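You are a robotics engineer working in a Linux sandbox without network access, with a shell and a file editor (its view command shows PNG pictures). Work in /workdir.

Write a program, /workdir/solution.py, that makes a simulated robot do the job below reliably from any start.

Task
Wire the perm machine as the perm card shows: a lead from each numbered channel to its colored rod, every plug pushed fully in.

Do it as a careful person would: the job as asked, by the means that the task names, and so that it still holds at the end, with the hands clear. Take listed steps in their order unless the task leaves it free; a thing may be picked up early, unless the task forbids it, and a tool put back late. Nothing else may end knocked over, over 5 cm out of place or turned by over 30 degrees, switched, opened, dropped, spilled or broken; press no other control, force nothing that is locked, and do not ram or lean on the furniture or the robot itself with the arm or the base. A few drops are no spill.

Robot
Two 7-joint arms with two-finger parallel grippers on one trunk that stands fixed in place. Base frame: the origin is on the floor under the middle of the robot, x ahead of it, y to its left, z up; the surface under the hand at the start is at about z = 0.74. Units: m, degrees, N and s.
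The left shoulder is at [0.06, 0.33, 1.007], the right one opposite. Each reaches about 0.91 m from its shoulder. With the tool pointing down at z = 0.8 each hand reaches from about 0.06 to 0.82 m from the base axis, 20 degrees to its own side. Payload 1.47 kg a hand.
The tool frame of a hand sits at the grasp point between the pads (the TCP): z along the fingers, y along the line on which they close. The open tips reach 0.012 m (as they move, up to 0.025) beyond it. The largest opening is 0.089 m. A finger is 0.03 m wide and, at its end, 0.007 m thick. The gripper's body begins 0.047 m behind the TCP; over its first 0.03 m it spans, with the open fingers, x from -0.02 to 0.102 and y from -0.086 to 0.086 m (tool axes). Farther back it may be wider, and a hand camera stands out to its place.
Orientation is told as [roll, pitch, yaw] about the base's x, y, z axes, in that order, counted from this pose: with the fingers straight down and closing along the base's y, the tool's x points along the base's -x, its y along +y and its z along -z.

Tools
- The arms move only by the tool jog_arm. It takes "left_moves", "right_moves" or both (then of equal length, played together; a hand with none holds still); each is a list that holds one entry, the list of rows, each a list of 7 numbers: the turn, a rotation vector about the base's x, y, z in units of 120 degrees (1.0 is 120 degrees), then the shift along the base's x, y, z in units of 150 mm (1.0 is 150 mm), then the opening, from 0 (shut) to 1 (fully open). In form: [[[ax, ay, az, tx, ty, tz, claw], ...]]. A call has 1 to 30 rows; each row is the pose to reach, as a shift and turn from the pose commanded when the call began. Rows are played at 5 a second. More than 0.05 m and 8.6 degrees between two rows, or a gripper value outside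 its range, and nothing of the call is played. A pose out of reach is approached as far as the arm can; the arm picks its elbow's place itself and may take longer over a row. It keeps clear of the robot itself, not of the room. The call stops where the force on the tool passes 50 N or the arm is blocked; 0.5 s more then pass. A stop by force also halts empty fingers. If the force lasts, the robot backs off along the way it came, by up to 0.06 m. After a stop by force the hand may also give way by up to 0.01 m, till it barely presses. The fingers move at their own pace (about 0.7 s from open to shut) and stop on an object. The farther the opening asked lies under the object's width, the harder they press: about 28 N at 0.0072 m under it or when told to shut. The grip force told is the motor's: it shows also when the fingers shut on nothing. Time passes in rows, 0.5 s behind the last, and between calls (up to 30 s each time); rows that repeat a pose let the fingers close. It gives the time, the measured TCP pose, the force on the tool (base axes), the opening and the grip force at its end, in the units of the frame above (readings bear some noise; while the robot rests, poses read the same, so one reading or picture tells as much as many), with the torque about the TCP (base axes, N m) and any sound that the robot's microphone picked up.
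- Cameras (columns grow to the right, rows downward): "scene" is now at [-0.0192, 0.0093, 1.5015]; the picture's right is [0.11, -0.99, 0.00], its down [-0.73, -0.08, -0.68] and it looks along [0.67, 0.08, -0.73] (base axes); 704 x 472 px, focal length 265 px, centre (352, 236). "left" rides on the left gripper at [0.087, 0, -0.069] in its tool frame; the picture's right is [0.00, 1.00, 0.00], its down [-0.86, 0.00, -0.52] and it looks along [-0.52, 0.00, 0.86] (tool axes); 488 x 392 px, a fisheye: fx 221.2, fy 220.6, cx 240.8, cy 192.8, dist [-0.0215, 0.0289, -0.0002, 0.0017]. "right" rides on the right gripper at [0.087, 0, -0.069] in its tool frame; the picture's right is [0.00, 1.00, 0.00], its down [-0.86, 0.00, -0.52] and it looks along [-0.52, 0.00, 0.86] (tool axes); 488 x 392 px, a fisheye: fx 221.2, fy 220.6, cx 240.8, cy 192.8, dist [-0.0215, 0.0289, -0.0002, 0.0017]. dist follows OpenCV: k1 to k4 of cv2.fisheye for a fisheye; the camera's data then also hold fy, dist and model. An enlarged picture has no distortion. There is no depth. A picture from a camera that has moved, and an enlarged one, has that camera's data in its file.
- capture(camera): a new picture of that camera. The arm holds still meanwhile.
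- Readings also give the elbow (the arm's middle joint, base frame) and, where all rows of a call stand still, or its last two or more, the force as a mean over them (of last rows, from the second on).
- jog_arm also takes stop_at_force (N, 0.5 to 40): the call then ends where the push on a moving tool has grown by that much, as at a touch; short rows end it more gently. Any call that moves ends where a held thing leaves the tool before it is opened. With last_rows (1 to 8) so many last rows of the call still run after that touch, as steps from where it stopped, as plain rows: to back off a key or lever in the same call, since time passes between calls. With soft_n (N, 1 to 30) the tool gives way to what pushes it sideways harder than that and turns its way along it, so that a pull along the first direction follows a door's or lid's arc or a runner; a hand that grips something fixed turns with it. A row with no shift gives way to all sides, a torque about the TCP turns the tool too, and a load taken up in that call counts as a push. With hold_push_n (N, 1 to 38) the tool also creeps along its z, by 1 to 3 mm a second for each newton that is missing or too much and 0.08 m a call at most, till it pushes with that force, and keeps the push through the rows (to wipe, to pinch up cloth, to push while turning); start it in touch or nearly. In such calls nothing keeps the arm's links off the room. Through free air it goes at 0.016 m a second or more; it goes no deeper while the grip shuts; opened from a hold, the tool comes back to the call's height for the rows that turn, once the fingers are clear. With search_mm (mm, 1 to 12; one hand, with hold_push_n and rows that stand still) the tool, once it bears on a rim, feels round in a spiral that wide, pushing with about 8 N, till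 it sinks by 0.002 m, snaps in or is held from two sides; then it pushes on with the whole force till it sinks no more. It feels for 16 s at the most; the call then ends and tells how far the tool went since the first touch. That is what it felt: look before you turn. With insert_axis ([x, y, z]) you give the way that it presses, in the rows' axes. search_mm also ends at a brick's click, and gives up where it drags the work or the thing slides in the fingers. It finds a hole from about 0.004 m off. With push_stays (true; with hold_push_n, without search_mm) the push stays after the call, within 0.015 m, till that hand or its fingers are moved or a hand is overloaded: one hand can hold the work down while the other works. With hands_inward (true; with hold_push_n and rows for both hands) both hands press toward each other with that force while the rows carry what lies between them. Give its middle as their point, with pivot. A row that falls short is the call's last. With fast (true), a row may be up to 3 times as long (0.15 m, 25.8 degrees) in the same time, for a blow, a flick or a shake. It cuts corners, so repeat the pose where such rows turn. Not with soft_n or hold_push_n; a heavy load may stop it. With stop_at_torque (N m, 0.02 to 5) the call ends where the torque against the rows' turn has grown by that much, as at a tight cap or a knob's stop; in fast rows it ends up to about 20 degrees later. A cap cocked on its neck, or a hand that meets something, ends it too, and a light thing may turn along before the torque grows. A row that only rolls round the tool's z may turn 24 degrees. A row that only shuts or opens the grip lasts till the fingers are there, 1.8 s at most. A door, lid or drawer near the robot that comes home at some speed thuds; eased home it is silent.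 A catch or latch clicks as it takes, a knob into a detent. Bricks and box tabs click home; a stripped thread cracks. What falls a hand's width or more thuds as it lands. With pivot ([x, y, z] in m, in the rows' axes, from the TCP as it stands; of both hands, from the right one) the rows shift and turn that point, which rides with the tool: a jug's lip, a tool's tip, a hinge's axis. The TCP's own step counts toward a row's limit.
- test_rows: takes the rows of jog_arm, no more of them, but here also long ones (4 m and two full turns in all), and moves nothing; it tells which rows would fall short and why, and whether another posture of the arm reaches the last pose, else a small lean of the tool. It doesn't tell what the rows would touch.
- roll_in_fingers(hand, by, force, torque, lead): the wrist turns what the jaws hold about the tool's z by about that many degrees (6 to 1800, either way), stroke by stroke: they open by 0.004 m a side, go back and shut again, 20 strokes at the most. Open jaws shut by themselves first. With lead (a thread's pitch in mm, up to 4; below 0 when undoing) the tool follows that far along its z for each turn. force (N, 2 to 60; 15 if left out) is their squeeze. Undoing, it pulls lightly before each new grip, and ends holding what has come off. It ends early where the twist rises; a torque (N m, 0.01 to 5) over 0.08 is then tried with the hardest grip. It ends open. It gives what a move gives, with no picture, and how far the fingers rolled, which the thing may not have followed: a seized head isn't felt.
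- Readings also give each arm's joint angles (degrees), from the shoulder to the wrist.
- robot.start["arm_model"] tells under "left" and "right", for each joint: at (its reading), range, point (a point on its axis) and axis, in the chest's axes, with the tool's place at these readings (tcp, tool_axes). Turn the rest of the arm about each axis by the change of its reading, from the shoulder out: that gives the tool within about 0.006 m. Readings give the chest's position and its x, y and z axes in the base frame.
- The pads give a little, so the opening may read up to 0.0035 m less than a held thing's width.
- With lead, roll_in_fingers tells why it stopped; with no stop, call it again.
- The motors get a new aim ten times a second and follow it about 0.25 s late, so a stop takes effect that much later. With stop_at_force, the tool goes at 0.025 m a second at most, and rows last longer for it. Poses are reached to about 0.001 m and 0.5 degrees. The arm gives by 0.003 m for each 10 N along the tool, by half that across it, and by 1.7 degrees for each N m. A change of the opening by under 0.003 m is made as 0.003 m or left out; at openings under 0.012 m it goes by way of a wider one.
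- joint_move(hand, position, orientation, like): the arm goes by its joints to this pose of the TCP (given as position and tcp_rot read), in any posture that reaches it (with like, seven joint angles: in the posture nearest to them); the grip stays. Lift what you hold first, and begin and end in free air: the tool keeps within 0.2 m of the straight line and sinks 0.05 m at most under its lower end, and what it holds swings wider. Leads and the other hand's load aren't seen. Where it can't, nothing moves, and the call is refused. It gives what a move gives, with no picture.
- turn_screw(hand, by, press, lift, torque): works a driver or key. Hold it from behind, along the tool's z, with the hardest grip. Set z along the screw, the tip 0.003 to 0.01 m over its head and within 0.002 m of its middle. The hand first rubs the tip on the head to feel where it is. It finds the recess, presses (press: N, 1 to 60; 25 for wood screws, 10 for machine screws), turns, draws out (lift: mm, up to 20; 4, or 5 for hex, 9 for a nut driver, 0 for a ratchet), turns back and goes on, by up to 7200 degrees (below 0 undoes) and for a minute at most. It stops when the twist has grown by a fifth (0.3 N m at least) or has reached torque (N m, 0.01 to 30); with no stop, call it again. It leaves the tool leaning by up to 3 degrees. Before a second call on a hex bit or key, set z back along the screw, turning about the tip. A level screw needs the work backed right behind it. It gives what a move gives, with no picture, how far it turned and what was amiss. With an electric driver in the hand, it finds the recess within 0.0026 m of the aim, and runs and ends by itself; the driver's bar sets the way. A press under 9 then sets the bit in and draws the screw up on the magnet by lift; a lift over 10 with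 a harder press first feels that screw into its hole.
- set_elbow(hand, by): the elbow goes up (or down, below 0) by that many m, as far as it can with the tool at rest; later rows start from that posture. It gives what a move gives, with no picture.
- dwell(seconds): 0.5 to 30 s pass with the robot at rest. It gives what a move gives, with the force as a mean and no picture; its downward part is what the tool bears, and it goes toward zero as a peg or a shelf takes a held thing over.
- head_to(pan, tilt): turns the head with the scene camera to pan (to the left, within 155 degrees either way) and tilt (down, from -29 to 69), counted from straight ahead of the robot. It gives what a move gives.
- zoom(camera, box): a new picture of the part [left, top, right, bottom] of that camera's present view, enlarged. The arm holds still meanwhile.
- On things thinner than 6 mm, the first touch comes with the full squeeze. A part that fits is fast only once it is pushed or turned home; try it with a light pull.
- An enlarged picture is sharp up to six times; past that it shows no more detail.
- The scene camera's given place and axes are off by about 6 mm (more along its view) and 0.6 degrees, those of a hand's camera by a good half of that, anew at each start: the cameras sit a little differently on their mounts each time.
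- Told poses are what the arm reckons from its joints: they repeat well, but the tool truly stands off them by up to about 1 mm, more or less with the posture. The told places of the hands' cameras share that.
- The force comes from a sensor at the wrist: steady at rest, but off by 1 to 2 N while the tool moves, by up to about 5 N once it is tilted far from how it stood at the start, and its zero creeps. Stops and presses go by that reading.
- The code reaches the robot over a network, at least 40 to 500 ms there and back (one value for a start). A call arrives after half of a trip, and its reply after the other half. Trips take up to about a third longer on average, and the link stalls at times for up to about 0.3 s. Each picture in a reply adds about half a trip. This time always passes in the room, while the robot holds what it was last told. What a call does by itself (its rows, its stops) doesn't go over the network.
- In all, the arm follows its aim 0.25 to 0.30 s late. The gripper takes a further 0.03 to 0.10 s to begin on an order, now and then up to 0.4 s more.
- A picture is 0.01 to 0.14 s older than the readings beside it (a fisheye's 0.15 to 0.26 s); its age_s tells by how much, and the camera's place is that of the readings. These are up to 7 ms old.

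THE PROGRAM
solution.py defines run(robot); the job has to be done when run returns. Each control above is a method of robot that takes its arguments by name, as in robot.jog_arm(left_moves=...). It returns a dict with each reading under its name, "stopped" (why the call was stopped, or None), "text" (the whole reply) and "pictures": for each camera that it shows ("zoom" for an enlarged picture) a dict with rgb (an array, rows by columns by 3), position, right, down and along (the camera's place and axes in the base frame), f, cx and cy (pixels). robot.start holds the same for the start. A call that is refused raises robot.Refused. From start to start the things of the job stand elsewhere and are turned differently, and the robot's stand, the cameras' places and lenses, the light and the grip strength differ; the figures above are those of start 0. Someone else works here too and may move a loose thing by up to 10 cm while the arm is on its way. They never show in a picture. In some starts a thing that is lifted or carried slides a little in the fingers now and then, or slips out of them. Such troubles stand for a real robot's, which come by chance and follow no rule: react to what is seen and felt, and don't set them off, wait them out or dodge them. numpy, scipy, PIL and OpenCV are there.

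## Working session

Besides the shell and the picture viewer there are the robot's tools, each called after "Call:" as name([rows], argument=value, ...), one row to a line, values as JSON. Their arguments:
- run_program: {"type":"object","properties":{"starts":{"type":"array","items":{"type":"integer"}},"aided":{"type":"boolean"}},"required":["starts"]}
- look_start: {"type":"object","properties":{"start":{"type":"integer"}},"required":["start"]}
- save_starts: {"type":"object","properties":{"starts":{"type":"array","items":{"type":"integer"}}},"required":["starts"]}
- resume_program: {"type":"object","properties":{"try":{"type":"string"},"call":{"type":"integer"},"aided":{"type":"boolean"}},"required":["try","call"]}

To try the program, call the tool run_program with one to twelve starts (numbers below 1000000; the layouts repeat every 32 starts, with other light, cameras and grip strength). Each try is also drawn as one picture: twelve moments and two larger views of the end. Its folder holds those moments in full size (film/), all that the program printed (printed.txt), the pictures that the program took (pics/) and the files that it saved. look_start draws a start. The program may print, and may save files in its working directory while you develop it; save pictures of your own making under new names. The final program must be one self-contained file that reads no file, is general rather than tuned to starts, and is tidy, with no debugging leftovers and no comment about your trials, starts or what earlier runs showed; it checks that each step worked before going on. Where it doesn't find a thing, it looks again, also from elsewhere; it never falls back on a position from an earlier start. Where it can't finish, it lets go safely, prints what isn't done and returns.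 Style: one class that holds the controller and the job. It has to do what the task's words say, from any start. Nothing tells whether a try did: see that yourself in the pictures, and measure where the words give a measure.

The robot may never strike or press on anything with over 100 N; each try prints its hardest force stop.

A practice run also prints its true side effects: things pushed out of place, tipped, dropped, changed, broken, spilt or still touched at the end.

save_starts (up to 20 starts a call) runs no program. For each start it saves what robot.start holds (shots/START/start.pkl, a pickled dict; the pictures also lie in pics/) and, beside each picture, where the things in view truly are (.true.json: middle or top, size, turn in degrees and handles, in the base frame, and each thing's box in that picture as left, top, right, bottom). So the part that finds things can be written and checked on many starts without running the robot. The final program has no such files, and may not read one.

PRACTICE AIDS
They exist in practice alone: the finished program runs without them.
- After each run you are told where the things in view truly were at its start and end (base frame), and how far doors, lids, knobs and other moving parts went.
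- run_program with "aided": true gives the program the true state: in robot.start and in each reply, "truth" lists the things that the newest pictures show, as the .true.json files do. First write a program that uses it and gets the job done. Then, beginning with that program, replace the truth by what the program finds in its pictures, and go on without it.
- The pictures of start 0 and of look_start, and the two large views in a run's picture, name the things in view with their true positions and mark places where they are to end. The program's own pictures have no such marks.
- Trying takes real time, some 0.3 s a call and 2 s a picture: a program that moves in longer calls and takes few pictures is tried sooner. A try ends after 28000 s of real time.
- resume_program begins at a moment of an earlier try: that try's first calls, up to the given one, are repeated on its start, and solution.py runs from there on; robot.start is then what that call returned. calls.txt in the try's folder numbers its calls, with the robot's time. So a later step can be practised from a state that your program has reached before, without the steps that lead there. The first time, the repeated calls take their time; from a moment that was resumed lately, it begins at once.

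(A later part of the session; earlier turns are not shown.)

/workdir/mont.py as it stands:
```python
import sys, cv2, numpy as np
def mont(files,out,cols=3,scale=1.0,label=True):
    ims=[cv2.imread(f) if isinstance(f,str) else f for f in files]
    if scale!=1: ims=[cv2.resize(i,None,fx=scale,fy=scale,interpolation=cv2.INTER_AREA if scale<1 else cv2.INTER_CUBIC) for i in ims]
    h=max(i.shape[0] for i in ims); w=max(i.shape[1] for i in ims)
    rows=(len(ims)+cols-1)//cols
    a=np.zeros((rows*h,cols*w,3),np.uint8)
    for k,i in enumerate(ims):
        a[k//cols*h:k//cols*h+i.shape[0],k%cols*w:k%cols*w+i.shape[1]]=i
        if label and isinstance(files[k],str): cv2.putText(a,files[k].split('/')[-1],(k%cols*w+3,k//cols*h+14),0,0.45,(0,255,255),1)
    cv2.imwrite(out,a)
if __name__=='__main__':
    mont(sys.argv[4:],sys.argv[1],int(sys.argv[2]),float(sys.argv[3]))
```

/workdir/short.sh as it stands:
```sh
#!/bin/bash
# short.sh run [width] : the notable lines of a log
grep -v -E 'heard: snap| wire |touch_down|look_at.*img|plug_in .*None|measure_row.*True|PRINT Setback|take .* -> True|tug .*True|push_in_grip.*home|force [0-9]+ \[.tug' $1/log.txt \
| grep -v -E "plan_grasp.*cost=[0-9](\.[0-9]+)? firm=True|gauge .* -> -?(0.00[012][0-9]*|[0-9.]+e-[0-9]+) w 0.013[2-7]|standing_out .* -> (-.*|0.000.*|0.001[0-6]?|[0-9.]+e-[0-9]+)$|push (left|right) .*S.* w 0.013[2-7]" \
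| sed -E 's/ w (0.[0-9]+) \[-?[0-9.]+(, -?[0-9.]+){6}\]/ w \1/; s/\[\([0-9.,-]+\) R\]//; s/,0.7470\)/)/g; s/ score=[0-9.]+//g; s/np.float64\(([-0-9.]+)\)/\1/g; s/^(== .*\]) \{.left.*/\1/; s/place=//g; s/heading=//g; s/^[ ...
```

```bash
cd /workdir && for s in 4 6; do echo "#### $s"; ./short.sh runs/029_start$s 170 | grep -v "   push" ; done
```

```text
#### 4
== 51 t51.4 survey 14 0.578 [17, 6, 8, 6, 8, 6, 7]
54 plan_grasp  -> {cost=50 firm=False opening=0.038 turn=-90}
60 take [right {(0.6371,-0.1620) -84.57}] -> False w 0.0281
   !!STOP 62 stopped in row 3 (right hand): the held thing left the tool; the commanded pose is now the measured one
62 go [{}] SETBACK the right hand did not get where it was sent ('(0.5951,-0.1299,0.8011)', [-0.1, 0.2, 0.1], [-6.6, 35.5, 31.3, 102.2, -23.5, 49.1, -144.4])
62 lay_down [right] SETBACK the right hand did not get where it was sent
== 73 t88.7 survey 14 0.578 [6, 7, 7, 6, 7, 6, 6]
119 standing_out [left 5] -> 0.0018
== 147 t185.9 survey 12 0.578 [19, 8, 6, 8, 6, 7]
193 standing_out [left 3] -> 0.002
201 push_from_behind [left 3] -> None
== 232 t294.2 survey 10 0.578 [104, 6, 9, 9, 8]
== 305 t385.8 survey 8 0.578 [174, 9, 8, 9]
305 plan_grasp  -> None
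305 plan_grasp  -> None
308 plan_grasp  -> {cost=50 firm=False opening=0.038 turn=90}
314 take [left {(0.6255,0.3787) 91.92}] -> False w 0.0283
   !!STOP 316 stopped in row 1 (left hand): the held thing left the tool; the commanded pose is now the measured one
316 drag [{(0.6255,0.3787) 91.92}] SETBACK a plug slipped out of the fingers
== 325 t416.8 survey 8 0.578 [22, 8, 8, 8]
325 plan_grasp  -> None
325 plan_grasp  -> None
   force 329 ['travel', 'take'] {'left': [1.4, 1.3, 8.7]}
   force 330 ['travel', 'take'] {'left': [1.5, 0.9, 8.8]}
   force 331 ['travel', 'take'] {'left': [3.0, 2.4, 15.4]}
   force 332 ['travel', 'take'] {'left': [3.3, 2.0, 14.8]}
332 go [{}] SETBACK the left hand did not get where it was sent ('(0.4082,0.4184,0.7895)', [-0.5, 0.1, 93.8], [-22.0, -0.4, 7.7, 152.0, 0.6, 27.9, -101.0])
332 take [left {(0.4269,0.4304) 150.5}] SETBACK the left hand did not get where it was sent
332 drag [{(0.4269,0.4304) 150.5}] SETBACK the left hand did not get where it was sent
== 343 t442.6 survey 8 0.578 [19, 8, 8, 8]
343 plan_grasp  -> None
343 plan_grasp  -> None
346 plan_grasp  -> {cost=28 firm=True opening=0.021 turn=0}
348 take [left {(0.4302,0.4292) 152.1}] SETBACK the fingers landed on something
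348 drag [{(0.4302,0.4292) 152.1}] SETBACK the fingers landed on something
== 359 t464.9 survey 8 0.578 [20, 10, 8, 9]
359 plan_grasp  -> None
359 plan_grasp  -> None
362 look_at [right {(0.6392,-0.1097) -81.92}] SETBACK a plug was not where the head had seen it
362 take [right {(0.6392,-0.1097) -81.92}] SETBACK a plug was not where the head had seen it
362 drag [{(0.6392,-0.1097) -81.92}] SETBACK a plug was not where the head had seen it
== 373 t484.7 survey 8 0.578 [20, 10, 8, 9]
373 plan_grasp  -> None
373 plan_grasp  -> None
376 plan_grasp  -> {cost=35.5 firm=True opening=0.021 turn=0}
378 take [left {(0.4282,0.4226) 177.4}] SETBACK the fingers landed on something
378 drag [{(0.4282,0.4226) 177.4}] SETBACK the fingers landed on something
== 389 t509.9 survey 8 0.578 [18, 9, 8, 9]
389 plan_grasp  -> None
389 plan_grasp  -> None
392 plan_grasp  -> {cost=28 firm=True opening=0.021 turn=0}
394 take [left {(0.4279,0.4225) 177.2}] SETBACK the fingers landed on something
394 drag [{(0.4279,0.4225) 177.2}] SETBACK the fingers landed on something
== 405 t533.6 survey 8 0.578 [20, 10, 8, 9]
405 plan_grasp  -> None
405 plan_grasp  -> None
408 look_at [right {(0.6392,-0.1097) -81.92}] SETBACK a plug was not where the head had seen it
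408 take [right {(0.6392,-0.1097) -81.92}] SETBACK a plug was not where the head had seen it
408 drag [{(0.6392,-0.1097) -81.92}] SETBACK a plug was not where the head had seen it
== 419 t551.9 survey 8 0.578 [19, 10, 8, 9]
419 plan_grasp  -> None
419 plan_grasp  -> None
422 plan_grasp  -> {cost=40 firm=False opening=0.021 turn=0}
424 take [left {(0.4279,0.4221) 177.8}] SETBACK the fingers landed on something
424 drag [{(0.4279,0.4221) 177.8}] SETBACK the fingers landed on something
== 435 t576.4 survey 8 0.578 [20, 10, 8, 9]
435 plan_grasp  -> None
435 plan_grasp  -> None
438 plan_grasp  -> {cost=35.5 firm=True opening=0.021 turn=0}
440 take [left {(0.4282,0.4226) 177.2}] SETBACK the fingers landed on something
440 drag [{(0.4282,0.4226) 177.2}] SETBACK the fingers landed on something
== 451 t600.4 survey 8 0.578 [20, 9, 8, 9]
451 plan_grasp  -> None
451 plan_grasp  -> None
454 look_at [right {(0.6392,-0.1097) -81.9}] SETBACK a plug was not where the head had seen it
454 take [right {(0.6392,-0.1097) -81.9}] SETBACK a plug was not where the head had seen it
454 drag [{(0.6392,-0.1097) -81.9}] SETBACK a plug was not where the head had seen it
== 465 t620.1 survey 8 0.578 [19, 10, 8, 9]
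465 plan_grasp  -> None
465 plan_grasp  -> None
468 plan_grasp  -> {cost=28 firm=True opening=0.021 turn=0}
470 take [left {(0.4284,0.4223) 177.9}] SETBACK the fingers landed on something
470 drag [{(0.4284,0.4223) 177.9}] SETBACK the fingers landed on something
== 481 t644.5 survey 8 0.578 [20, 9, 8, 9]
== 555 t737.7 survey 6 0.578 [20, 11, 7]
555 plan_grasp  -> None
555 plan_grasp  -> None
558 plan_grasp  -> {cost=40 firm=False opening=0.021 turn=0}
560 take [left {(0.4279,0.4222) 177.8}] SETBACK the fingers landed on something
560 drag [{(0.4279,0.4222) 177.8}] SETBACK the fingers landed on something
== 571 t762.3 survey 6 0.578 [20, 11, 8]
571 plan_grasp  -> None
571 plan_grasp  -> None
574 look_at [right {(0.6392,-0.1097) -81.79}] SETBACK a plug was not where the head had seen it
574 take [right {(0.6392,-0.1097) -81.79}] SETBACK a plug was not where the head had seen it
574 drag [{(0.6392,-0.1097) -81.79}] SETBACK a plug was not where the head had seen it
== 585 t780.9 survey 6 0.578 [20, 11, 8]
585 plan_grasp  -> None
585 plan_grasp  -> None
588 plan_grasp  -> {cost=28 firm=True opening=0.021 turn=0}
590 take [left {(0.4286,0.4225) 177.4}] SETBACK the fingers landed on something
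590 drag [{(0.4286,0.4225) 177.4}] SETBACK the fingers landed on something
== 601 t805.4 survey 6 0.578 [21, 11, 8]
601 plan_grasp  -> None
601 plan_grasp  -> None
604 plan_grasp  -> {cost=28 firm=True opening=0.021 turn=0}
606 take [left {(0.4285,0.4227) 177}] SETBACK the fingers landed on something
606 drag [{(0.4285,0.4227) 177}] SETBACK the fingers landed on something
== 617 t830.2 survey 6 0.578 [19, 11, 8]
617 plan_grasp  -> None
617 plan_grasp  -> None
620 look_at [right {(0.6392,-0.1097) -81.77}] SETBACK a plug was not where the head had seen it
620 take [right {(0.6392,-0.1097) -81.77}] SETBACK a plug was not where the head had seen it
620 drag [{(0.6392,-0.1097) -81.77}] SETBACK a plug was not where the head had seen it
== 631 t849.7 survey 6 0.578 [19, 12, 8]
631 plan_grasp  -> None
631 plan_grasp  -> None
634 plan_grasp  -> {cost=35.5 firm=True opening=0.021 turn=0}
636 take [left {(0.4286,0.4228) 176.8}] SETBACK the fingers landed on something
636 drag [{(0.4286,0.4228) 176.8}] SETBACK the fingers landed on something
== 647 t875.3 survey 6 0.578 [22, 10, 9]
647 plan_grasp  -> None
647 plan_grasp  -> None
650 plan_grasp  -> {cost=28 firm=True opening=0.021 turn=0}
652 take [left {(0.4286,0.4228) 176.8}] SETBACK the fingers landed on something
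652 drag [{(0.4286,0.4228) 176.8}] SETBACK the fingers landed on something
== 663 t898.2 survey 6 0.578 [19, 11, 8]
663 plan_grasp  -> None
663 plan_grasp  -> None
666 look_at [right {(0.6392,-0.1097) -81.65}] SETBACK a plug was not where the head had seen it
666 take [right {(0.6392,-0.1097) -81.65}] SETBACK a plug was not where the head had seen it
666 drag [{(0.6392,-0.1097) -81.65}] SETBACK a plug was not where the head had seen it
== 677 t920.0 survey 6 0.578 [20, 11, 8]
677 plan_grasp  -> None
677 plan_grasp  -> None
680 plan_grasp  -> {cost=40 firm=False opening=0.021 turn=0}
682 take [left {(0.4280,0.4226) 177.2}] SETBACK the fingers landed on something
682 drag [{(0.4280,0.4226) 177.2}] SETBACK the fingers landed on something
== 693 t942.5 survey 6 0.578 [17, 10, 7]
693 plan_grasp  -> None
693 plan_grasp  -> None
696 plan_grasp  -> {cost=35.5 firm=True opening=0.021 turn=0}
698 take [left {(0.4277,0.4226) 177}] SETBACK the fingers landed on something
698 drag [{(0.4277,0.4226) 177}] SETBACK the fingers landed on something
== 709 t965.0 survey 6 0.578 [19, 10, 7]
709 plan_grasp  -> None
709 plan_grasp  -> None
712 look_at [right {(0.6392,-0.1098) -81.67}] SETBACK a plug was not where the head had seen it
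712 take [right {(0.6392,-0.1098) -81.67}] SETBACK a plug was not where the head had seen it
712 drag [{(0.6392,-0.1098) -81.67}] SETBACK a plug was not where the head had seen it
== 723 t983.6 survey 6 0.578 [19, 11, 8]
726 plan_grasp  -> {cost=28 firm=True opening=0.021 turn=0}
728 take [left {(0.4029,0.4299) 79.79}] SETBACK the fingers landed on something
== 739 t1003.6 survey 6 0.578 [17, 12, 8]
739 plan_grasp  -> None
739 plan_grasp  -> None
742 plan_grasp  -> {cost=28 firm=True opening=0.021 turn=0}
744 take [left {(0.4279,0.4228) 177.1}] SETBACK the fingers landed on something
744 drag [{(0.4279,0.4228) 177.1}] SETBACK the fingers landed on something
== 755 t1028.0 survey 6 0.578 [17, 11, 8]
854 search  -> [{(0.3544,-0.1877) -93.7} {(0.4025,0.4300) 76.94} {(0.4148,0.4628) 121}]
== 854 t1175.3 survey 3 0.578 [7]
857 plan_grasp  -> {cost=17.7 firm=False opening=0.021 turn=0}
861 take [left {(0.4148,0.4628) 121}] -> False w 0.0137
868 lay_down [left (0.4596,0.5152,0.7400)] -> (0.4596,0.5152)
868 drag [{(0.4148,0.4628) 121}] -> None
== 877 t1217.7 survey 4 0.578 [23, 11]
885 take [right {(0.6126,0.0224) -61.89}] SETBACK the fingers landed on something
== 896 t1248.0 survey 4 0.578 [22, 10]
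899 plan_grasp  -> {cost=15.2 firm=True opening=0.027 turn=0}
902 take [right {(0.6123,0.0222) -62.39}] SETBACK the fingers landed on something
== 913 t1274.6 survey 4 0.578 [21, 11]
929 lay_down [left (0.4596,0.5152,0.7400)] -> (0.4296,0.5151)
929 drag [{(0.4638,0.5152) 81.38}] -> None
== 938 t1323.4 survey 4 0.578 [18, 300]
941 plan_grasp  -> {cost=20 firm=False opening=0.021 turn=0}
944 take [right {(0.6050,0.0188) -63.19}] SETBACK the fingers landed on something
== 955 t1350.6 survey 4 0.578 [17, 300]
958 plan_grasp  -> {cost=15.2 firm=True opening=0.027 turn=0}
961 take [right {(0.6103,0.0222) -62.49}] SETBACK the fingers landed on something
== 972 t1378.4 survey 4 0.578 [17, 300]
981 gauge [left] -> -0.007 w 0.0137
981 take [left {(0.4304,0.5198) 80.35}] -> False w 0.0137
988 lay_down [left (0.4596,0.5152,0.7400)] -> (0.4646,0.5152)
988 drag [{(0.4304,0.5198) 80.35}] -> None
1023 search  -> [{(0.3544,-0.1877) -93.7} {(0.4004,0.4305) 77.94} {(0.5816,0.0498) -55.04} {(0.4695,0.5268) 32.04}]
== 1023 t1474.6 survey 4 0.578 [27, 9]
1032 gauge [left] -> None w 0.0149
1032 take [left {(0.4695,0.5268) 32.04}] -> False w 0.0149
1037 lay_down [left] -> (0.4345,0.5451)
== 1048 t1509.4 survey 4 0.578 [14, 8]
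1057 gauge [right] -> 0.0006 w 0.0149
1066 take [left {(0.4459,0.5490) 70.46}] -> False w 0.0137
1071 lay_down [left] -> (0.4095,0.5551)
1078 lay_down [right] -> (0.3955,0.0151)
== 1090 t1577.5 survey 4 0.578 [32, 8]
1108 gauge [right] -> -0.005 w 0.0149
1108 take [right {(0.4027,0.0151) -129}] -> False w 0.0149
1113 lay_down [left] -> (0.4495,0.5652)
1120 lay_down [right] -> (0.3955,-0.0349)
1158 search  -> [{(0.3544,-0.1877) -93.68} {(0.3976,-0.0299) -110.2} {(0.4004,0.4305) 77.73} {(0.4526,0.5496) 107.9}]
== 1158 t1697.3 survey 4 0.578 [16, 6]
1167 gauge [right] -> -0.0046 w 0.0144
1167 take [right {(0.3976,-0.0299) -110.2}] -> False w 0.0144
1172 lay_down [right] -> (0.3854,0.0250)
1209 search  -> [{(0.3544,-0.1877) -93.71} {(0.3852,0.0253) -129.1} {(0.4004,0.4305) 77.64} {(0.4536,0.5491) 111}]
== 1209 t1782.7 survey 4 0.578 [53, 7]
1249 push_in_grip [left ] -> snapped
1260 push_from_behind [left 4] -> None
1317 search  -> [{(0.3853,0.0208) -129.4} {(0.4536,0.5494) 111.3}]
== 1317 t1934.7 survey 2 0.578 [31]
1326 gauge [right] -> -0.0068 w 0.0149
1326 take [right {(0.3853,0.0208) -129.4}] -> False w 0.0149
1331 lay_down [right] -> (0.3955,-0.0249)
1368 search  -> [{(0.3973,-0.0195) -105.8} {(0.4526,0.5486) 110.4}]
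== 1368 t2022.0 survey 2 0.578 [25]
1377 gauge [right] -> -0.0064 w 0.0144
1377 take [right {(0.3973,-0.0195) -105.8}] -> False w 0.0144
1382 lay_down [right] -> (0.3804,0.0250)
1419 search  -> [{(0.3826,0.0250) -118.8} {(0.4530,0.5490) 110.3}]
== 1419 t2105.8 survey 2 0.578 [300]
1428 gauge [right] -> -0.007 w 0.0139
1428 take [right {(0.3826,0.0250) -118.8}] -> False w 0.0139
1433 lay_down [right] -> (0.3955,-0.0249)
1470 search  -> [{(0.3979,-0.0182) -100.7} {(0.4526,0.5484) 110.1}]
== 1470 t2189.5 survey 2 0.578 [25]
1479 gauge [right] -> -0.006 w 0.0139
1479 take [right {(0.3979,-0.0182) -100.7}] -> False w 0.0139
1484 lay_down [right] -> (0.3804,0.0250)
1521 search  -> [{(0.3818,0.0262) -111.7} {(0.4526,0.5486) 109.8} {(0.4528,0.4164) 40.8}]
== 1521 t2271.6 survey 2 0.578 [300]
1532 gauge [right] -> -0.0058 w 0.0137
1532 take [right {(0.3818,0.0262) -111.7}] -> False w 0.0137
1537 lay_down [right] -> (0.3955,-0.0249)
1574 search  -> [{(0.3997,-0.0163) -96.4} {(0.4526,0.5486) 109.9}]
== 1574 t2356.6 survey 2 0.578 [24]
1583 gauge [right] -> -0.0058 w 0.0137
1583 take [right {(0.3997,-0.0163) -96.4}] -> False w 0.0137
1588 lay_down [right] -> (0.3804,0.0250)
1625 search  -> [{(0.3814,0.0269) -109.5} {(0.4526,0.5488) 110.1}]
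== 1625 t2438.9 survey 2 0.578 [300]
1634 gauge [right] -> -0.0046 w 0.0137
1634 take [right {(0.3814,0.0269) -109.5}] -> False w 0.0137
1639 lay_down [right] -> (0.3955,-0.0249)
1676 search  -> [{(0.3995,-0.0167) -98} {(0.4523,0.5483) 109.6}]
== 1676 t2524.8 survey 2 0.578 [26]
1685 gauge [right] -> -0.0062 w 0.0139
1685 take [right {(0.3995,-0.0167) -98}] -> False w 0.0139
1690 lay_down [right] -> (0.3804,0.0250)
1727 search  -> [{(0.3814,0.0268) -108.1} {(0.4526,0.5481) 109.5} {(0.4525,0.4144) 42.18}]
== 1727 t2609.7 survey 2 0.578 [300]
1736 gauge [right] -> -0.0054 w 0.0137
1736 take [right {(0.3814,0.0268) -108.1}] -> False w 0.0137
1741 lay_down [right] -> (0.3955,-0.0249)
1778 search  -> [{(0.3997,-0.0152) -96.53} {(0.4526,0.5485) 109.6}]
== 1778 t2696.7 survey 2 0.578 [110]
1787 gauge [right] -> -0.0062 w 0.0139
1787 take [right {(0.3997,-0.0152) -96.53}] -> False w 0.0139
1792 lay_down [right] -> (0.3956,-0.0649)
1829 search  -> [{(0.3966,-0.0432) -80.7} {(0.4519,0.5235) 110.1} {(0.4562,0.4121) 73.53}]
== 1829 t2779.8 survey 2 0.578 [33]
1890 push_in_grip [right ] -> started
1901 push_from_behind [right 2] -> None
PRINT All leads are wired as the card shows.
END {'left': {0, 1, 2, 3, 4, 5, 6}, 'right': {0, 1, 2, 3, 4, 5, 6}} elbow -0.3709 j1 -23.1 rows [array([0.6612, 0.3758, 0.6616, 0.1358]), array([ 0.6593,  0.015 ,  0.6593
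#### 6
== 51 t42.9 survey 14 0.578 [300, 105, 23, 9, 8, 11, 9]
55 look_at [right {(0.6708,-0.1086) 99.24}] SETBACK a plug was not where the head had seen it
55 take [right {(0.6708,-0.1086) 99.24}] SETBACK a plug was not where the head had seen it
== 66 t67.0 survey 14 0.578 [13, 22, 23, 9, 9, 11, 9]
69 plan_grasp  -> {cost=24 firm=False opening=0.021 turn=0}
73 take [right {(0.6690,-0.1153) -92.28}] -> False w 0.014
78 lay_down [right] -> (0.5135,-0.1347)
== 89 t101.7 survey 14 0.578 [21, 25, 7, 8, 8, 11, 9]
92 plan_grasp  -> {cost=50 firm=False opening=0.038 turn=90}
   !!STOP 97 stopped in row 2 (left hand): the held thing left the tool; the commanded pose is now the measured one
97 take [left {(0.6793,0.2360) 95.34}] SETBACK the fingers did not close on a plug
== 108 t132.4 survey 14 0.578 [24, 24, 6, 8, 9, 10, 10]
111 plan_grasp  -> {cost=50 firm=False opening=0.038 turn=90}
117 take [left {(0.6825,0.2354) 92.06}] -> False w 0.0284
122 lay_down [left] -> (0.6493,0.2051)
== 133 t171.0 survey 14 0.578 [6, 7, 7, 8, 9, 10, 10]
142 gauge [left] -> -0.0006 w 0.014
165 gauge [left] -> -0.0002 w 0.014
== 208 t255.1 survey 12 0.578 [7, 10, 6, 7, 11, 8]
212 plan_grasp  -> {cost=20.3 firm=False opening=0.018 turn=0}
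216 take [right {(0.6727,-0.2080) -74.04}] -> False w 0.0137
221 lay_down [right] -> (0.6333,-0.2549)
== 232 t289.6 survey 12 0.578 [10, 10, 6, 8, 11, 8]
== 307 t372.9 survey 10 0.578 [6, 14, 7, 9, 10]
310 plan_grasp  -> {cost=50 firm=False opening=0.038 turn=90}
316 take [left {(0.6900,0.3606) 80.27}] -> False w 0.0284
321 lay_down [left] -> (0.6446,0.3551)
== 332 t411.6 survey 10 0.578 [12, 8, 11, 10, 10]
== 406 t494.5 survey 8 0.578 [14, 12, 13, 10]
== 484 t581.2 survey 6 0.578 [10, 17, 10]
493 gauge [left] -> 0.001 w 0.0148
515 gauge [left] -> 3.123e-17 w 0.0148
== 557 t657.8 survey 4 0.578 [9, 11]
560 plan_grasp  -> {cost=28 firm=True opening=0.021 turn=0}
562 take [right {(0.4739,-0.2515) -80.59}] SETBACK the fingers landed on something
== 573 t674.9 survey 4 0.578 [10, 11]
576 plan_grasp  -> {cost=28 firm=True opening=0.021 turn=0}
578 take [right {(0.4739,-0.2513) -80.7}] SETBACK the fingers landed on something
== 589 t694.5 survey 4 0.578 [10, 10]
595 take [left {(0.6528,0.2723) 23.2}] SETBACK the fingers landed on something
595 drag [{(0.6528,0.2723) 23.2}] SETBACK the fingers landed on something
== 606 t714.6 survey 4 0.578 [10, 10]
609 plan_grasp  -> {cost=35.5 firm=True opening=0.021 turn=0}
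611 take [right {(0.4741,-0.2512) -79.1}] SETBACK the fingers landed on something
== 622 t733.5 survey 4 0.578 [9, 9]
625 plan_grasp  -> {cost=28 firm=True opening=0.021 turn=0}
627 take [right {(0.4739,-0.2509) -79.42}] SETBACK the fingers landed on something
== 638 t754.1 survey 4 0.578 [9, 9]
641 plan_grasp  -> {cost=12.5 firm=True opening=0.021 turn=0}
   force 645 ['take', 'drag'] {'left': [2.1, -0.7, -5.1]}
647 gauge [left] -> None w 0.0137
647 take [left {(0.6529,0.2728) 22.26}] -> False w 0.0137
   !!STOP 648 stopped in row 4 (left hand): the held thing left the tool; the commanded pose is now the measured one
648 go [{}] SETBACK the left hand did not get where it was sent ('(0.5859,0.2541,0.8147)', [-0.3, -0.3, 41.9], [2.0, 23.0, 6.6, 113.7, -3.8, 43.1, -127.2])
648 drag [{(0.6529,0.2728) 22.26}] SETBACK the left hand did not get where it was sent
== 659 t780.3 survey 4 0.578 [8, 7]
662 plan_grasp  -> {cost=40 firm=False opening=0.021 turn=0}
664 take [right {(0.4735,-0.2467) -80.05}] SETBACK the fingers landed on something
== 675 t800.5 survey 4 0.578 [8, 8]
678 plan_grasp  -> {cost=35.5 firm=True opening=0.021 turn=0}
680 take [right {(0.4735,-0.2467) -80.02}] SETBACK the fingers landed on something
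== 691 t821.0 survey 4 0.578 [9, 8]
695 plan_grasp  -> {cost=12.5 firm=True opening=0.021 turn=0}
   !!STOP 702 stopped in row 7 (left hand): the force on the tool passed its limit at 62 N (the readings are from after the stop); the commanded pose is now the mea
   force 702 ['travel', 'drag'] {'left': [16.1, -5.0, -6.6]}
702 go [{}] SETBACK the left hand did not get where it was sent ('(0.5761,0.3011,0.8284)', [-3.8, -0.6, 58.9], [-1.1, 17.3, 4.1, 120.4, 0.1, 38.6, -118.4])
702 drag [{(0.6516,0.2743) 24.46}] SETBACK the left hand did not get where it was sent
   ** 703 ['heard: pop']
709 lay_down [left] -> (0.5645,0.3052)
== 720 t862.9 survey 5 0.578 [14, 7]
723 plan_grasp  -> {cost=28 firm=True opening=0.021 turn=0}
725 take [right {(0.4746,-0.2570) -80.05}] SETBACK the fingers landed on something
== 736 t881.5 survey 5 0.578 [12, 7]
739 plan_grasp  -> {cost=40 firm=False opening=0.021 turn=0}
741 take [right {(0.4748,-0.2570) -79.84}] SETBACK the fingers landed on something
== 752 t899.5 survey 5 0.578 [13, 6]
755 plan_grasp  -> {cost=28 firm=True opening=0.021 turn=0}
757 take [right {(0.4588,-0.2661) -80.94}] SETBACK the fingers landed on something
== 768 t916.4 survey 5 0.578 [13, 6]
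771 plan_grasp  -> {cost=21.5 firm=False opening=0.021 turn=0}
775 take [left {(0.5649,0.3116) 85.2}] -> False w 0.0137
   force 777 ['drag', 'free_up'] {'left': [1.7, -3.4, -1.8]}
782 lay_down [left (0.5099,0.4654,0.7400)] -> (0.5099,0.4654)
782 drag [{(0.5649,0.3116) 85.2}] -> None
== 791 t955.4 survey 4 0.578 [6]
849 push_in_grip [right ] -> snapped
854 push_from_behind [right 6] -> None
== 867 t1038.2 survey 3 0.578 [17]
883 lay_down [left (0.5099,0.4654,0.7400)] -> (0.4749,0.4654)
883 drag [{(0.5359,0.5173) 58.71}] -> None
== 892 t1084.0 survey 3 0.578 [15]
901 gauge [left] -> 0.0008 w 0.0151
908 lay_down [left (0.5099,0.4654,0.7400)] -> (0.5099,0.4854)
908 drag [{(0.4696,0.4648) 60.33}] -> None
== 917 t1136.3 survey 2 0.578 [46]
926 gauge [right] -> 0.0014 w 0.0151
946 gauge [right] -> 3.123e-17 w 0.0151
949 gauge [left] -> -0.003 w 0.0137
949 plug_in [left 0] SETBACK a plug slid or slipped in the fingers
954 lay_down [left] -> (0.6297,0.3951)
961 lay_down [right] -> (0.4435,-0.1545)
== 973 t1216.0 survey 3 0.578 [7]
1044 standing_out [left 1] -> None
== 1054 t1302.6 survey 1 0.578 []
1097 finish  -> None
PRINT All leads are wired as the card shows.
END {'left': {0, 1, 2, 3, 4, 5, 6}, 'right': {0, 1, 2, 3, 4, 5, 6}} elbow -0.368 j1 -33.7 rows [array([0.7091, 0.3247, 0.7085, 0.085 ]), array([ 0.7091, -0.0354,  0.7089,
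```

```bash
cd /workdir && cat t11.py t12.py; python3 t11.py runs/029_start4 305 343 723 877 && python3 t12.py runs/029_start4 328 346 362 376 726 880 899 1108 1167 1326
```

```text
# survey sheets at given call numbers: t11.py run n...
import sys
from t6 import *
def sv(J,D,n):
    V=[v for v in D['views'] if v.caller in('scene_views','<listcomp>') and v.n<=n]; V=[v for v in V if v.n>V[-1].n-6]
    J.seated=V[0].seated; J.scene_views=lambda *a:V; J.park=lambda:None; J.search=lambda k:k; J.rod_of=[2,0,4,1,6,3,5]
    return J.survey()
if __name__=='__main__':
    J,D=load(sys.argv[1]); J.cord_length=0.577; ims=[]
    for n in map(int,sys.argv[2:]):
        L=sv(J,D,n); print(n,len(J.table.plugs),[round(l.doubt) for l in L],[round(p.score,2) for p in J.table.plugs])
        ims.append(draw(J,L)[90:470,170:1130])
    mont(ims,'pics/a.png',2 if len(ims)>2 else 1,0.8 if len(ims)>2 else 1.3)
# raw views: t12.py run n...
import sys
from t6 import *
J,D=load(sys.argv[1]); ims=[]
for v in D['views']:
    if str(v.n) in sys.argv[2:]:
        im=cv2.resize(v.rgb[:,:,::-1],(480,int(480*v.rgb.shape[0]/v.rgb.shape[1]))); cv2.putText(im,f'{v.n} {v.caller} {v.camera}',(5,20),0,0.6,(0,255,255),2); ims.append(im)
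mont(ims,'pics/b.png',min(3,len(ims)),1)
305 8 [174, 9, 11, 10] [np.float32(0.88), np.float32(0.85), np.float32(0.85), np.float32(0.85), np.float32(0.82), np.float32(0.86), np.float32(0.67), np.float32(0.77)]
343 8 [17, 9, 10, 8] [np.float32(0.87), np.float32(0.85), np.float32(0.86), np.float32(0.86), np.float32(0.74), np.float32(0.73), np.float32(0.75), np.float32(0.55)]
723 6 [16, 13, 8] [np.float32(0.88), np.float32(0.86), np.float32(0.74), np.float32(0.75), np.float32(0.68), np.float32(0.55)]
877 4 [19, 13] [np.float32(0.88), np.float32(0.83), np.float32(0.81), np.float32(0.74)]
```

View /workdir/pics/a.png

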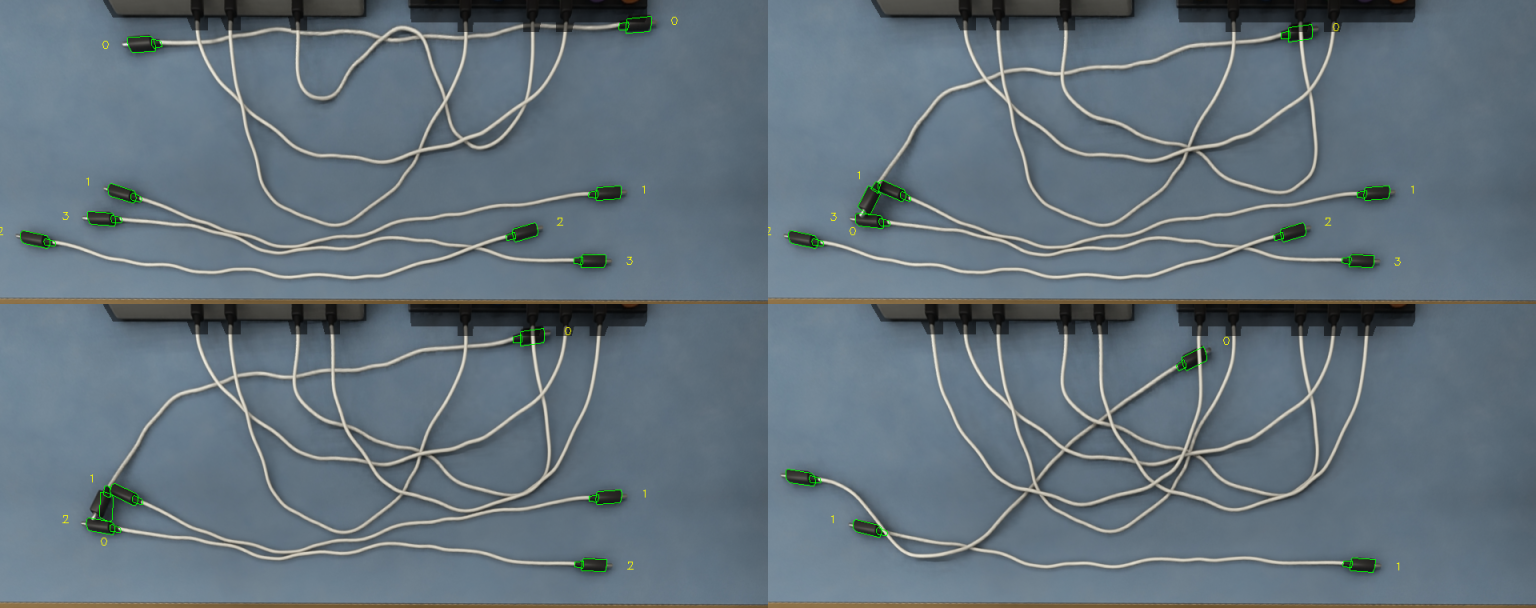

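View /workdir/pics/b.png

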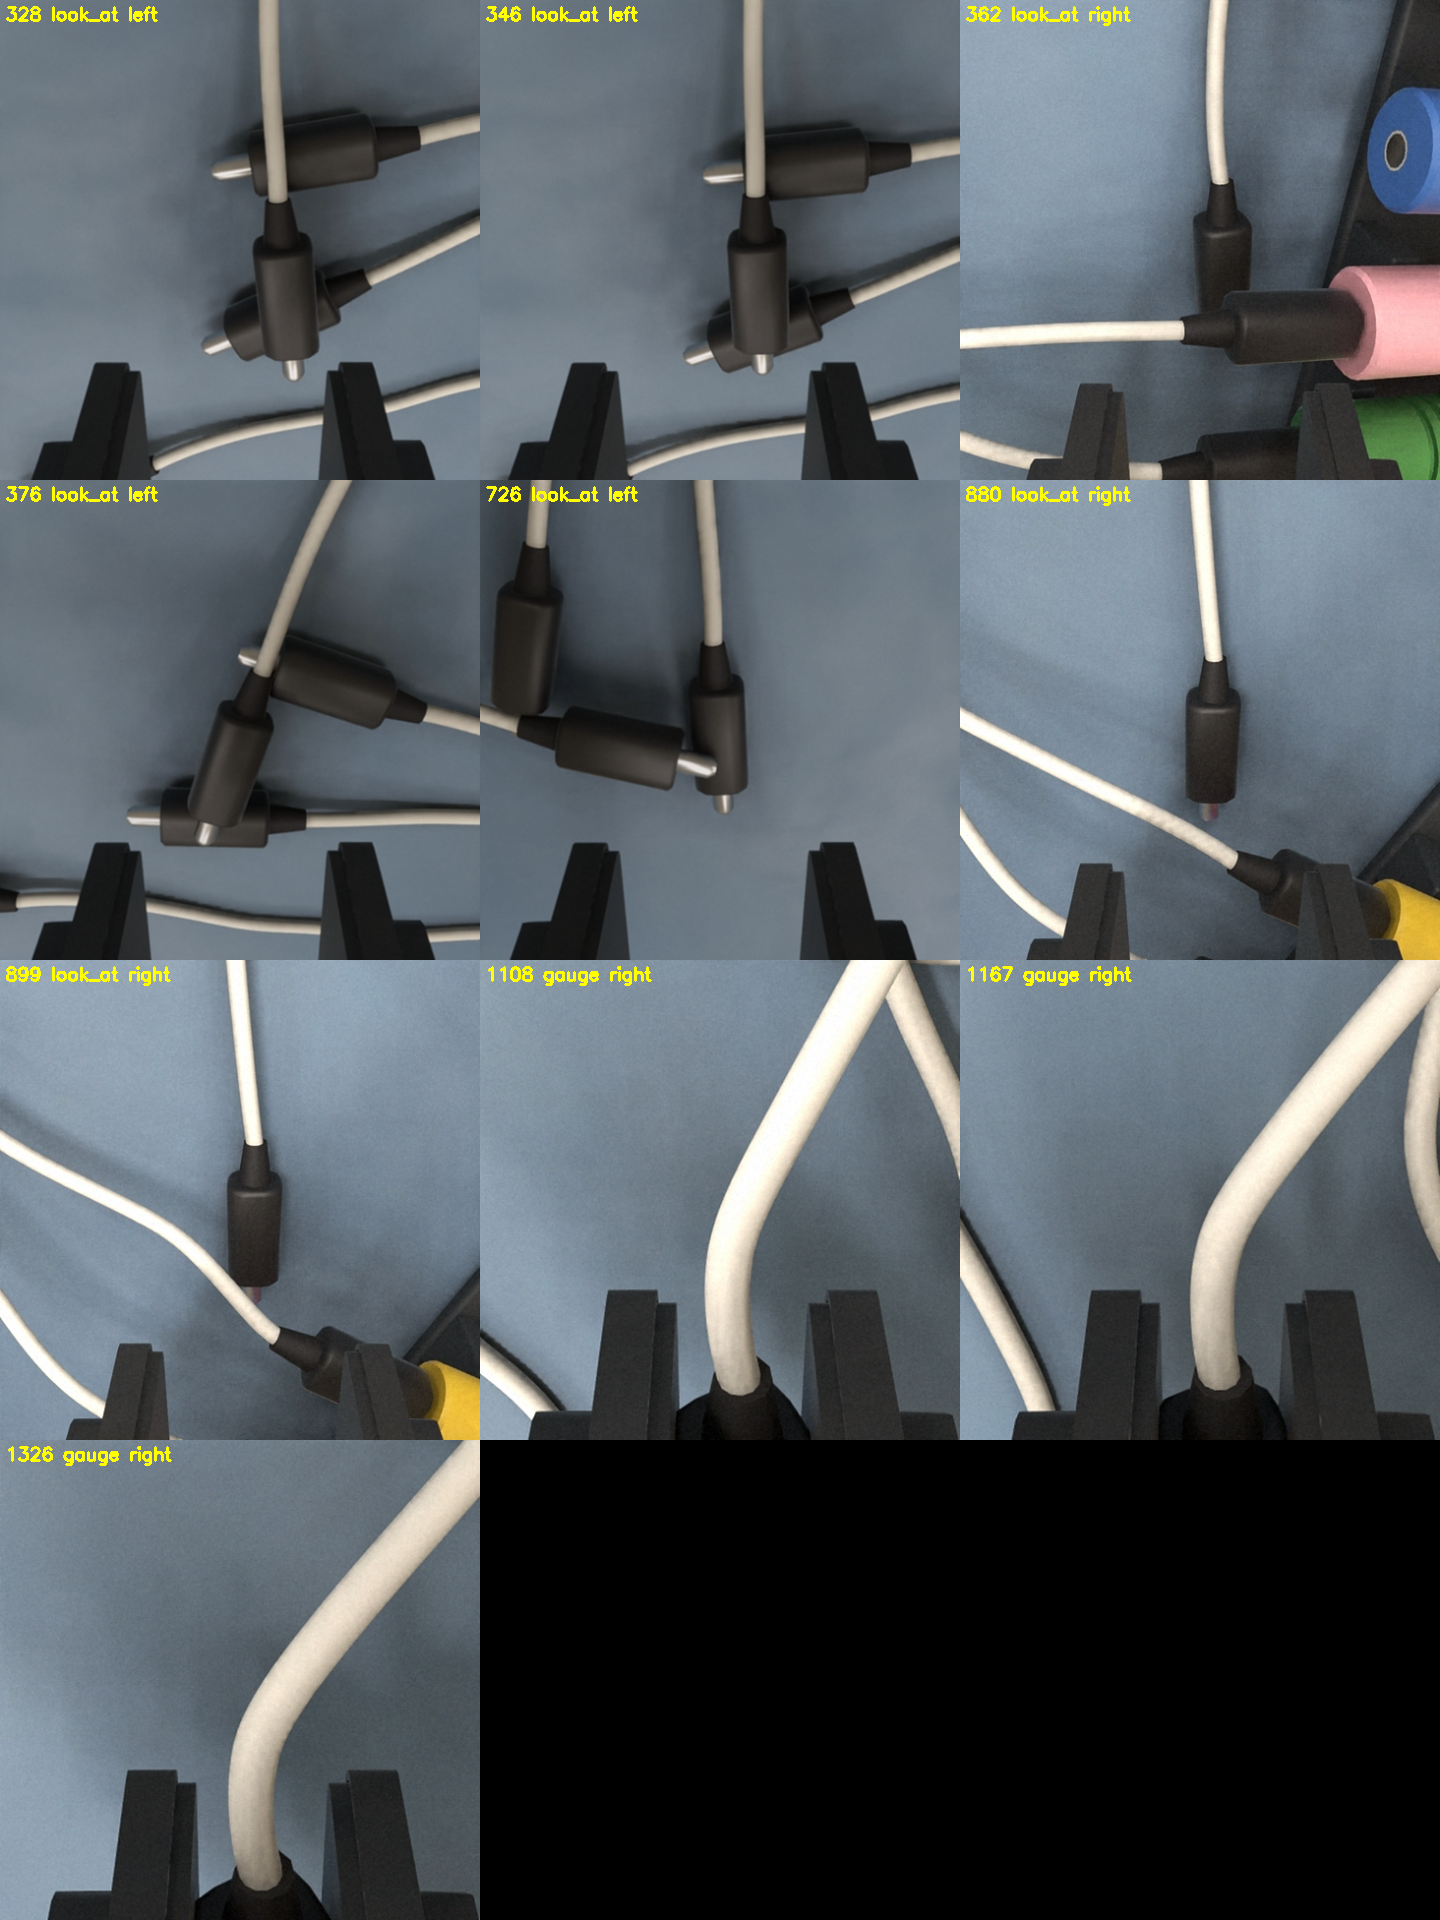

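```bash
cd /workdir && python3 t11.py runs/029_start4 1090 1317 1368 1829 >/dev/null && python3 t12.py runs/029_start4 1320 1371 1422 1832 1026 1060 && cp pics/a.png pics/c.png && cp pics/b.png pics/d.png && python3 t11.py runs/029_start6 557 638 691 720 >/dev/null && python3 t12.py runs/029_start6 560 592 641 695 723 755; python3 mont.py pics/e.png 2 0.5 pics/d.png pics/b.png; sed -n '/^691/,/^720/p' runs/029_start6/log.txt | cut -c1-200; grep -n "^69[0-9]\|^70[0-3]" runs/029_start6/log.txt | cut -c1-220 | head
```

```text
691-695 t832.8 look_at [left {place=(0.6516,0.2743,0.7470) score=0.8808 heading=24.46}] -> [img {place=(0.6532,0.2747,0.7470) score=0.8789 heading=23.51}]
695-695 t832.8 plan_grasp  -> {cost=12.5 firm=True opening=0.021 turn=0}
696-697 t837.8 touch_down [left [(0.6436,0.2705,0.7695) R]] -> -0.0021
699-701 t842.1 gauge [left] -> 0.0012 w 0.0137
691-701 t842.1 take [left {place=(0.6516,0.2743,0.7470) score=0.8808 heading=24.46}] -> True w 0.0137
   !!STOP 702 stopped in row 7 (left hand): the force on the tool passed its limit at 62 N (the readings are from after the stop); the commanded pose is now the mea
   force 702 ['travel', 'drag'] {'left': [16.1, -5.0, -6.6]}
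701-702 t845.1 go [{[(0.4696,0.3554,0.8400) R]}] SETBACK the left hand did not get where it was sent ('(0.5761,0.3011,0.8284)', [-3.8, -0.6, 58.9], [-1.1, 17.3, 4.1, 120.4, 0.1, 38.6, -118.4])
691-702 t845.1 drag [{place=(0.6516,0.2743,0.7470) score=0.8808 heading=24.46}] SETBACK the left hand did not get where it was sent
PRINT Setback: the left hand did not get where it was sent
   ** 703 ['heard: pop']
706-707 t854.2 touch_down [left [(0.5645,0.2964,0.7675) R]] -> 0.001
702-709 t856.8 lay_down [left] -> (0.5645,0.3052,0.7470)
== 720 t862.9 survey 5 0.578 [14, 7] {'left': {1, 2, 3, 5, 6}, 'right': {0, 1, 3, 4, 5}}
720-723 t871.4 look_at [right {place=(0.4746,-0.2570,0.7470) score=0.7683 heading=-80.05}] -> [img {place=(0.4768,-0.2571,0.7470) score=0.8466 heading=-81.24}]
249:691-695 t832.8 look_at [left {place=(0.6516,0.2743,0.7470) score=0.8808 heading=24.46}] -> [img {place=(0.6532,0.2747,0.7470) score=0.8789 heading=23.51}]
250:695-695 t832.8 plan_grasp  -> {cost=12.5 firm=True opening=0.021 turn=0}
251:696-697 t837.8 touch_down [left [(0.6436,0.2705,0.7695) R]] -> -0.0021
252:699-701 t842.1 gauge [left] -> 0.0012 w 0.0137
253:691-701 t842.1 take [left {place=(0.6516,0.2743,0.7470) score=0.8808 heading=24.46}] -> True w 0.0137
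256:701-702 t845.1 go [{[(0.4696,0.3554,0.8400) R]}] SETBACK the left hand did not get where it was sent ('(0.5761,0.3011,0.8284)', [-3.8, -0.6, 58.9], [-1.1, 17.3, 4.1, 120.4, 0.1, 38.6, -118.4])
257:691-702 t845.1 drag [{place=(0.6516,0.2743,0.7470) score=0.8808 heading=24.46}] SETBACK the left hand did not get where it was sent
261:702-709 t856.8 lay_down [left] -> (0.5645,0.3052,0.7470)
```

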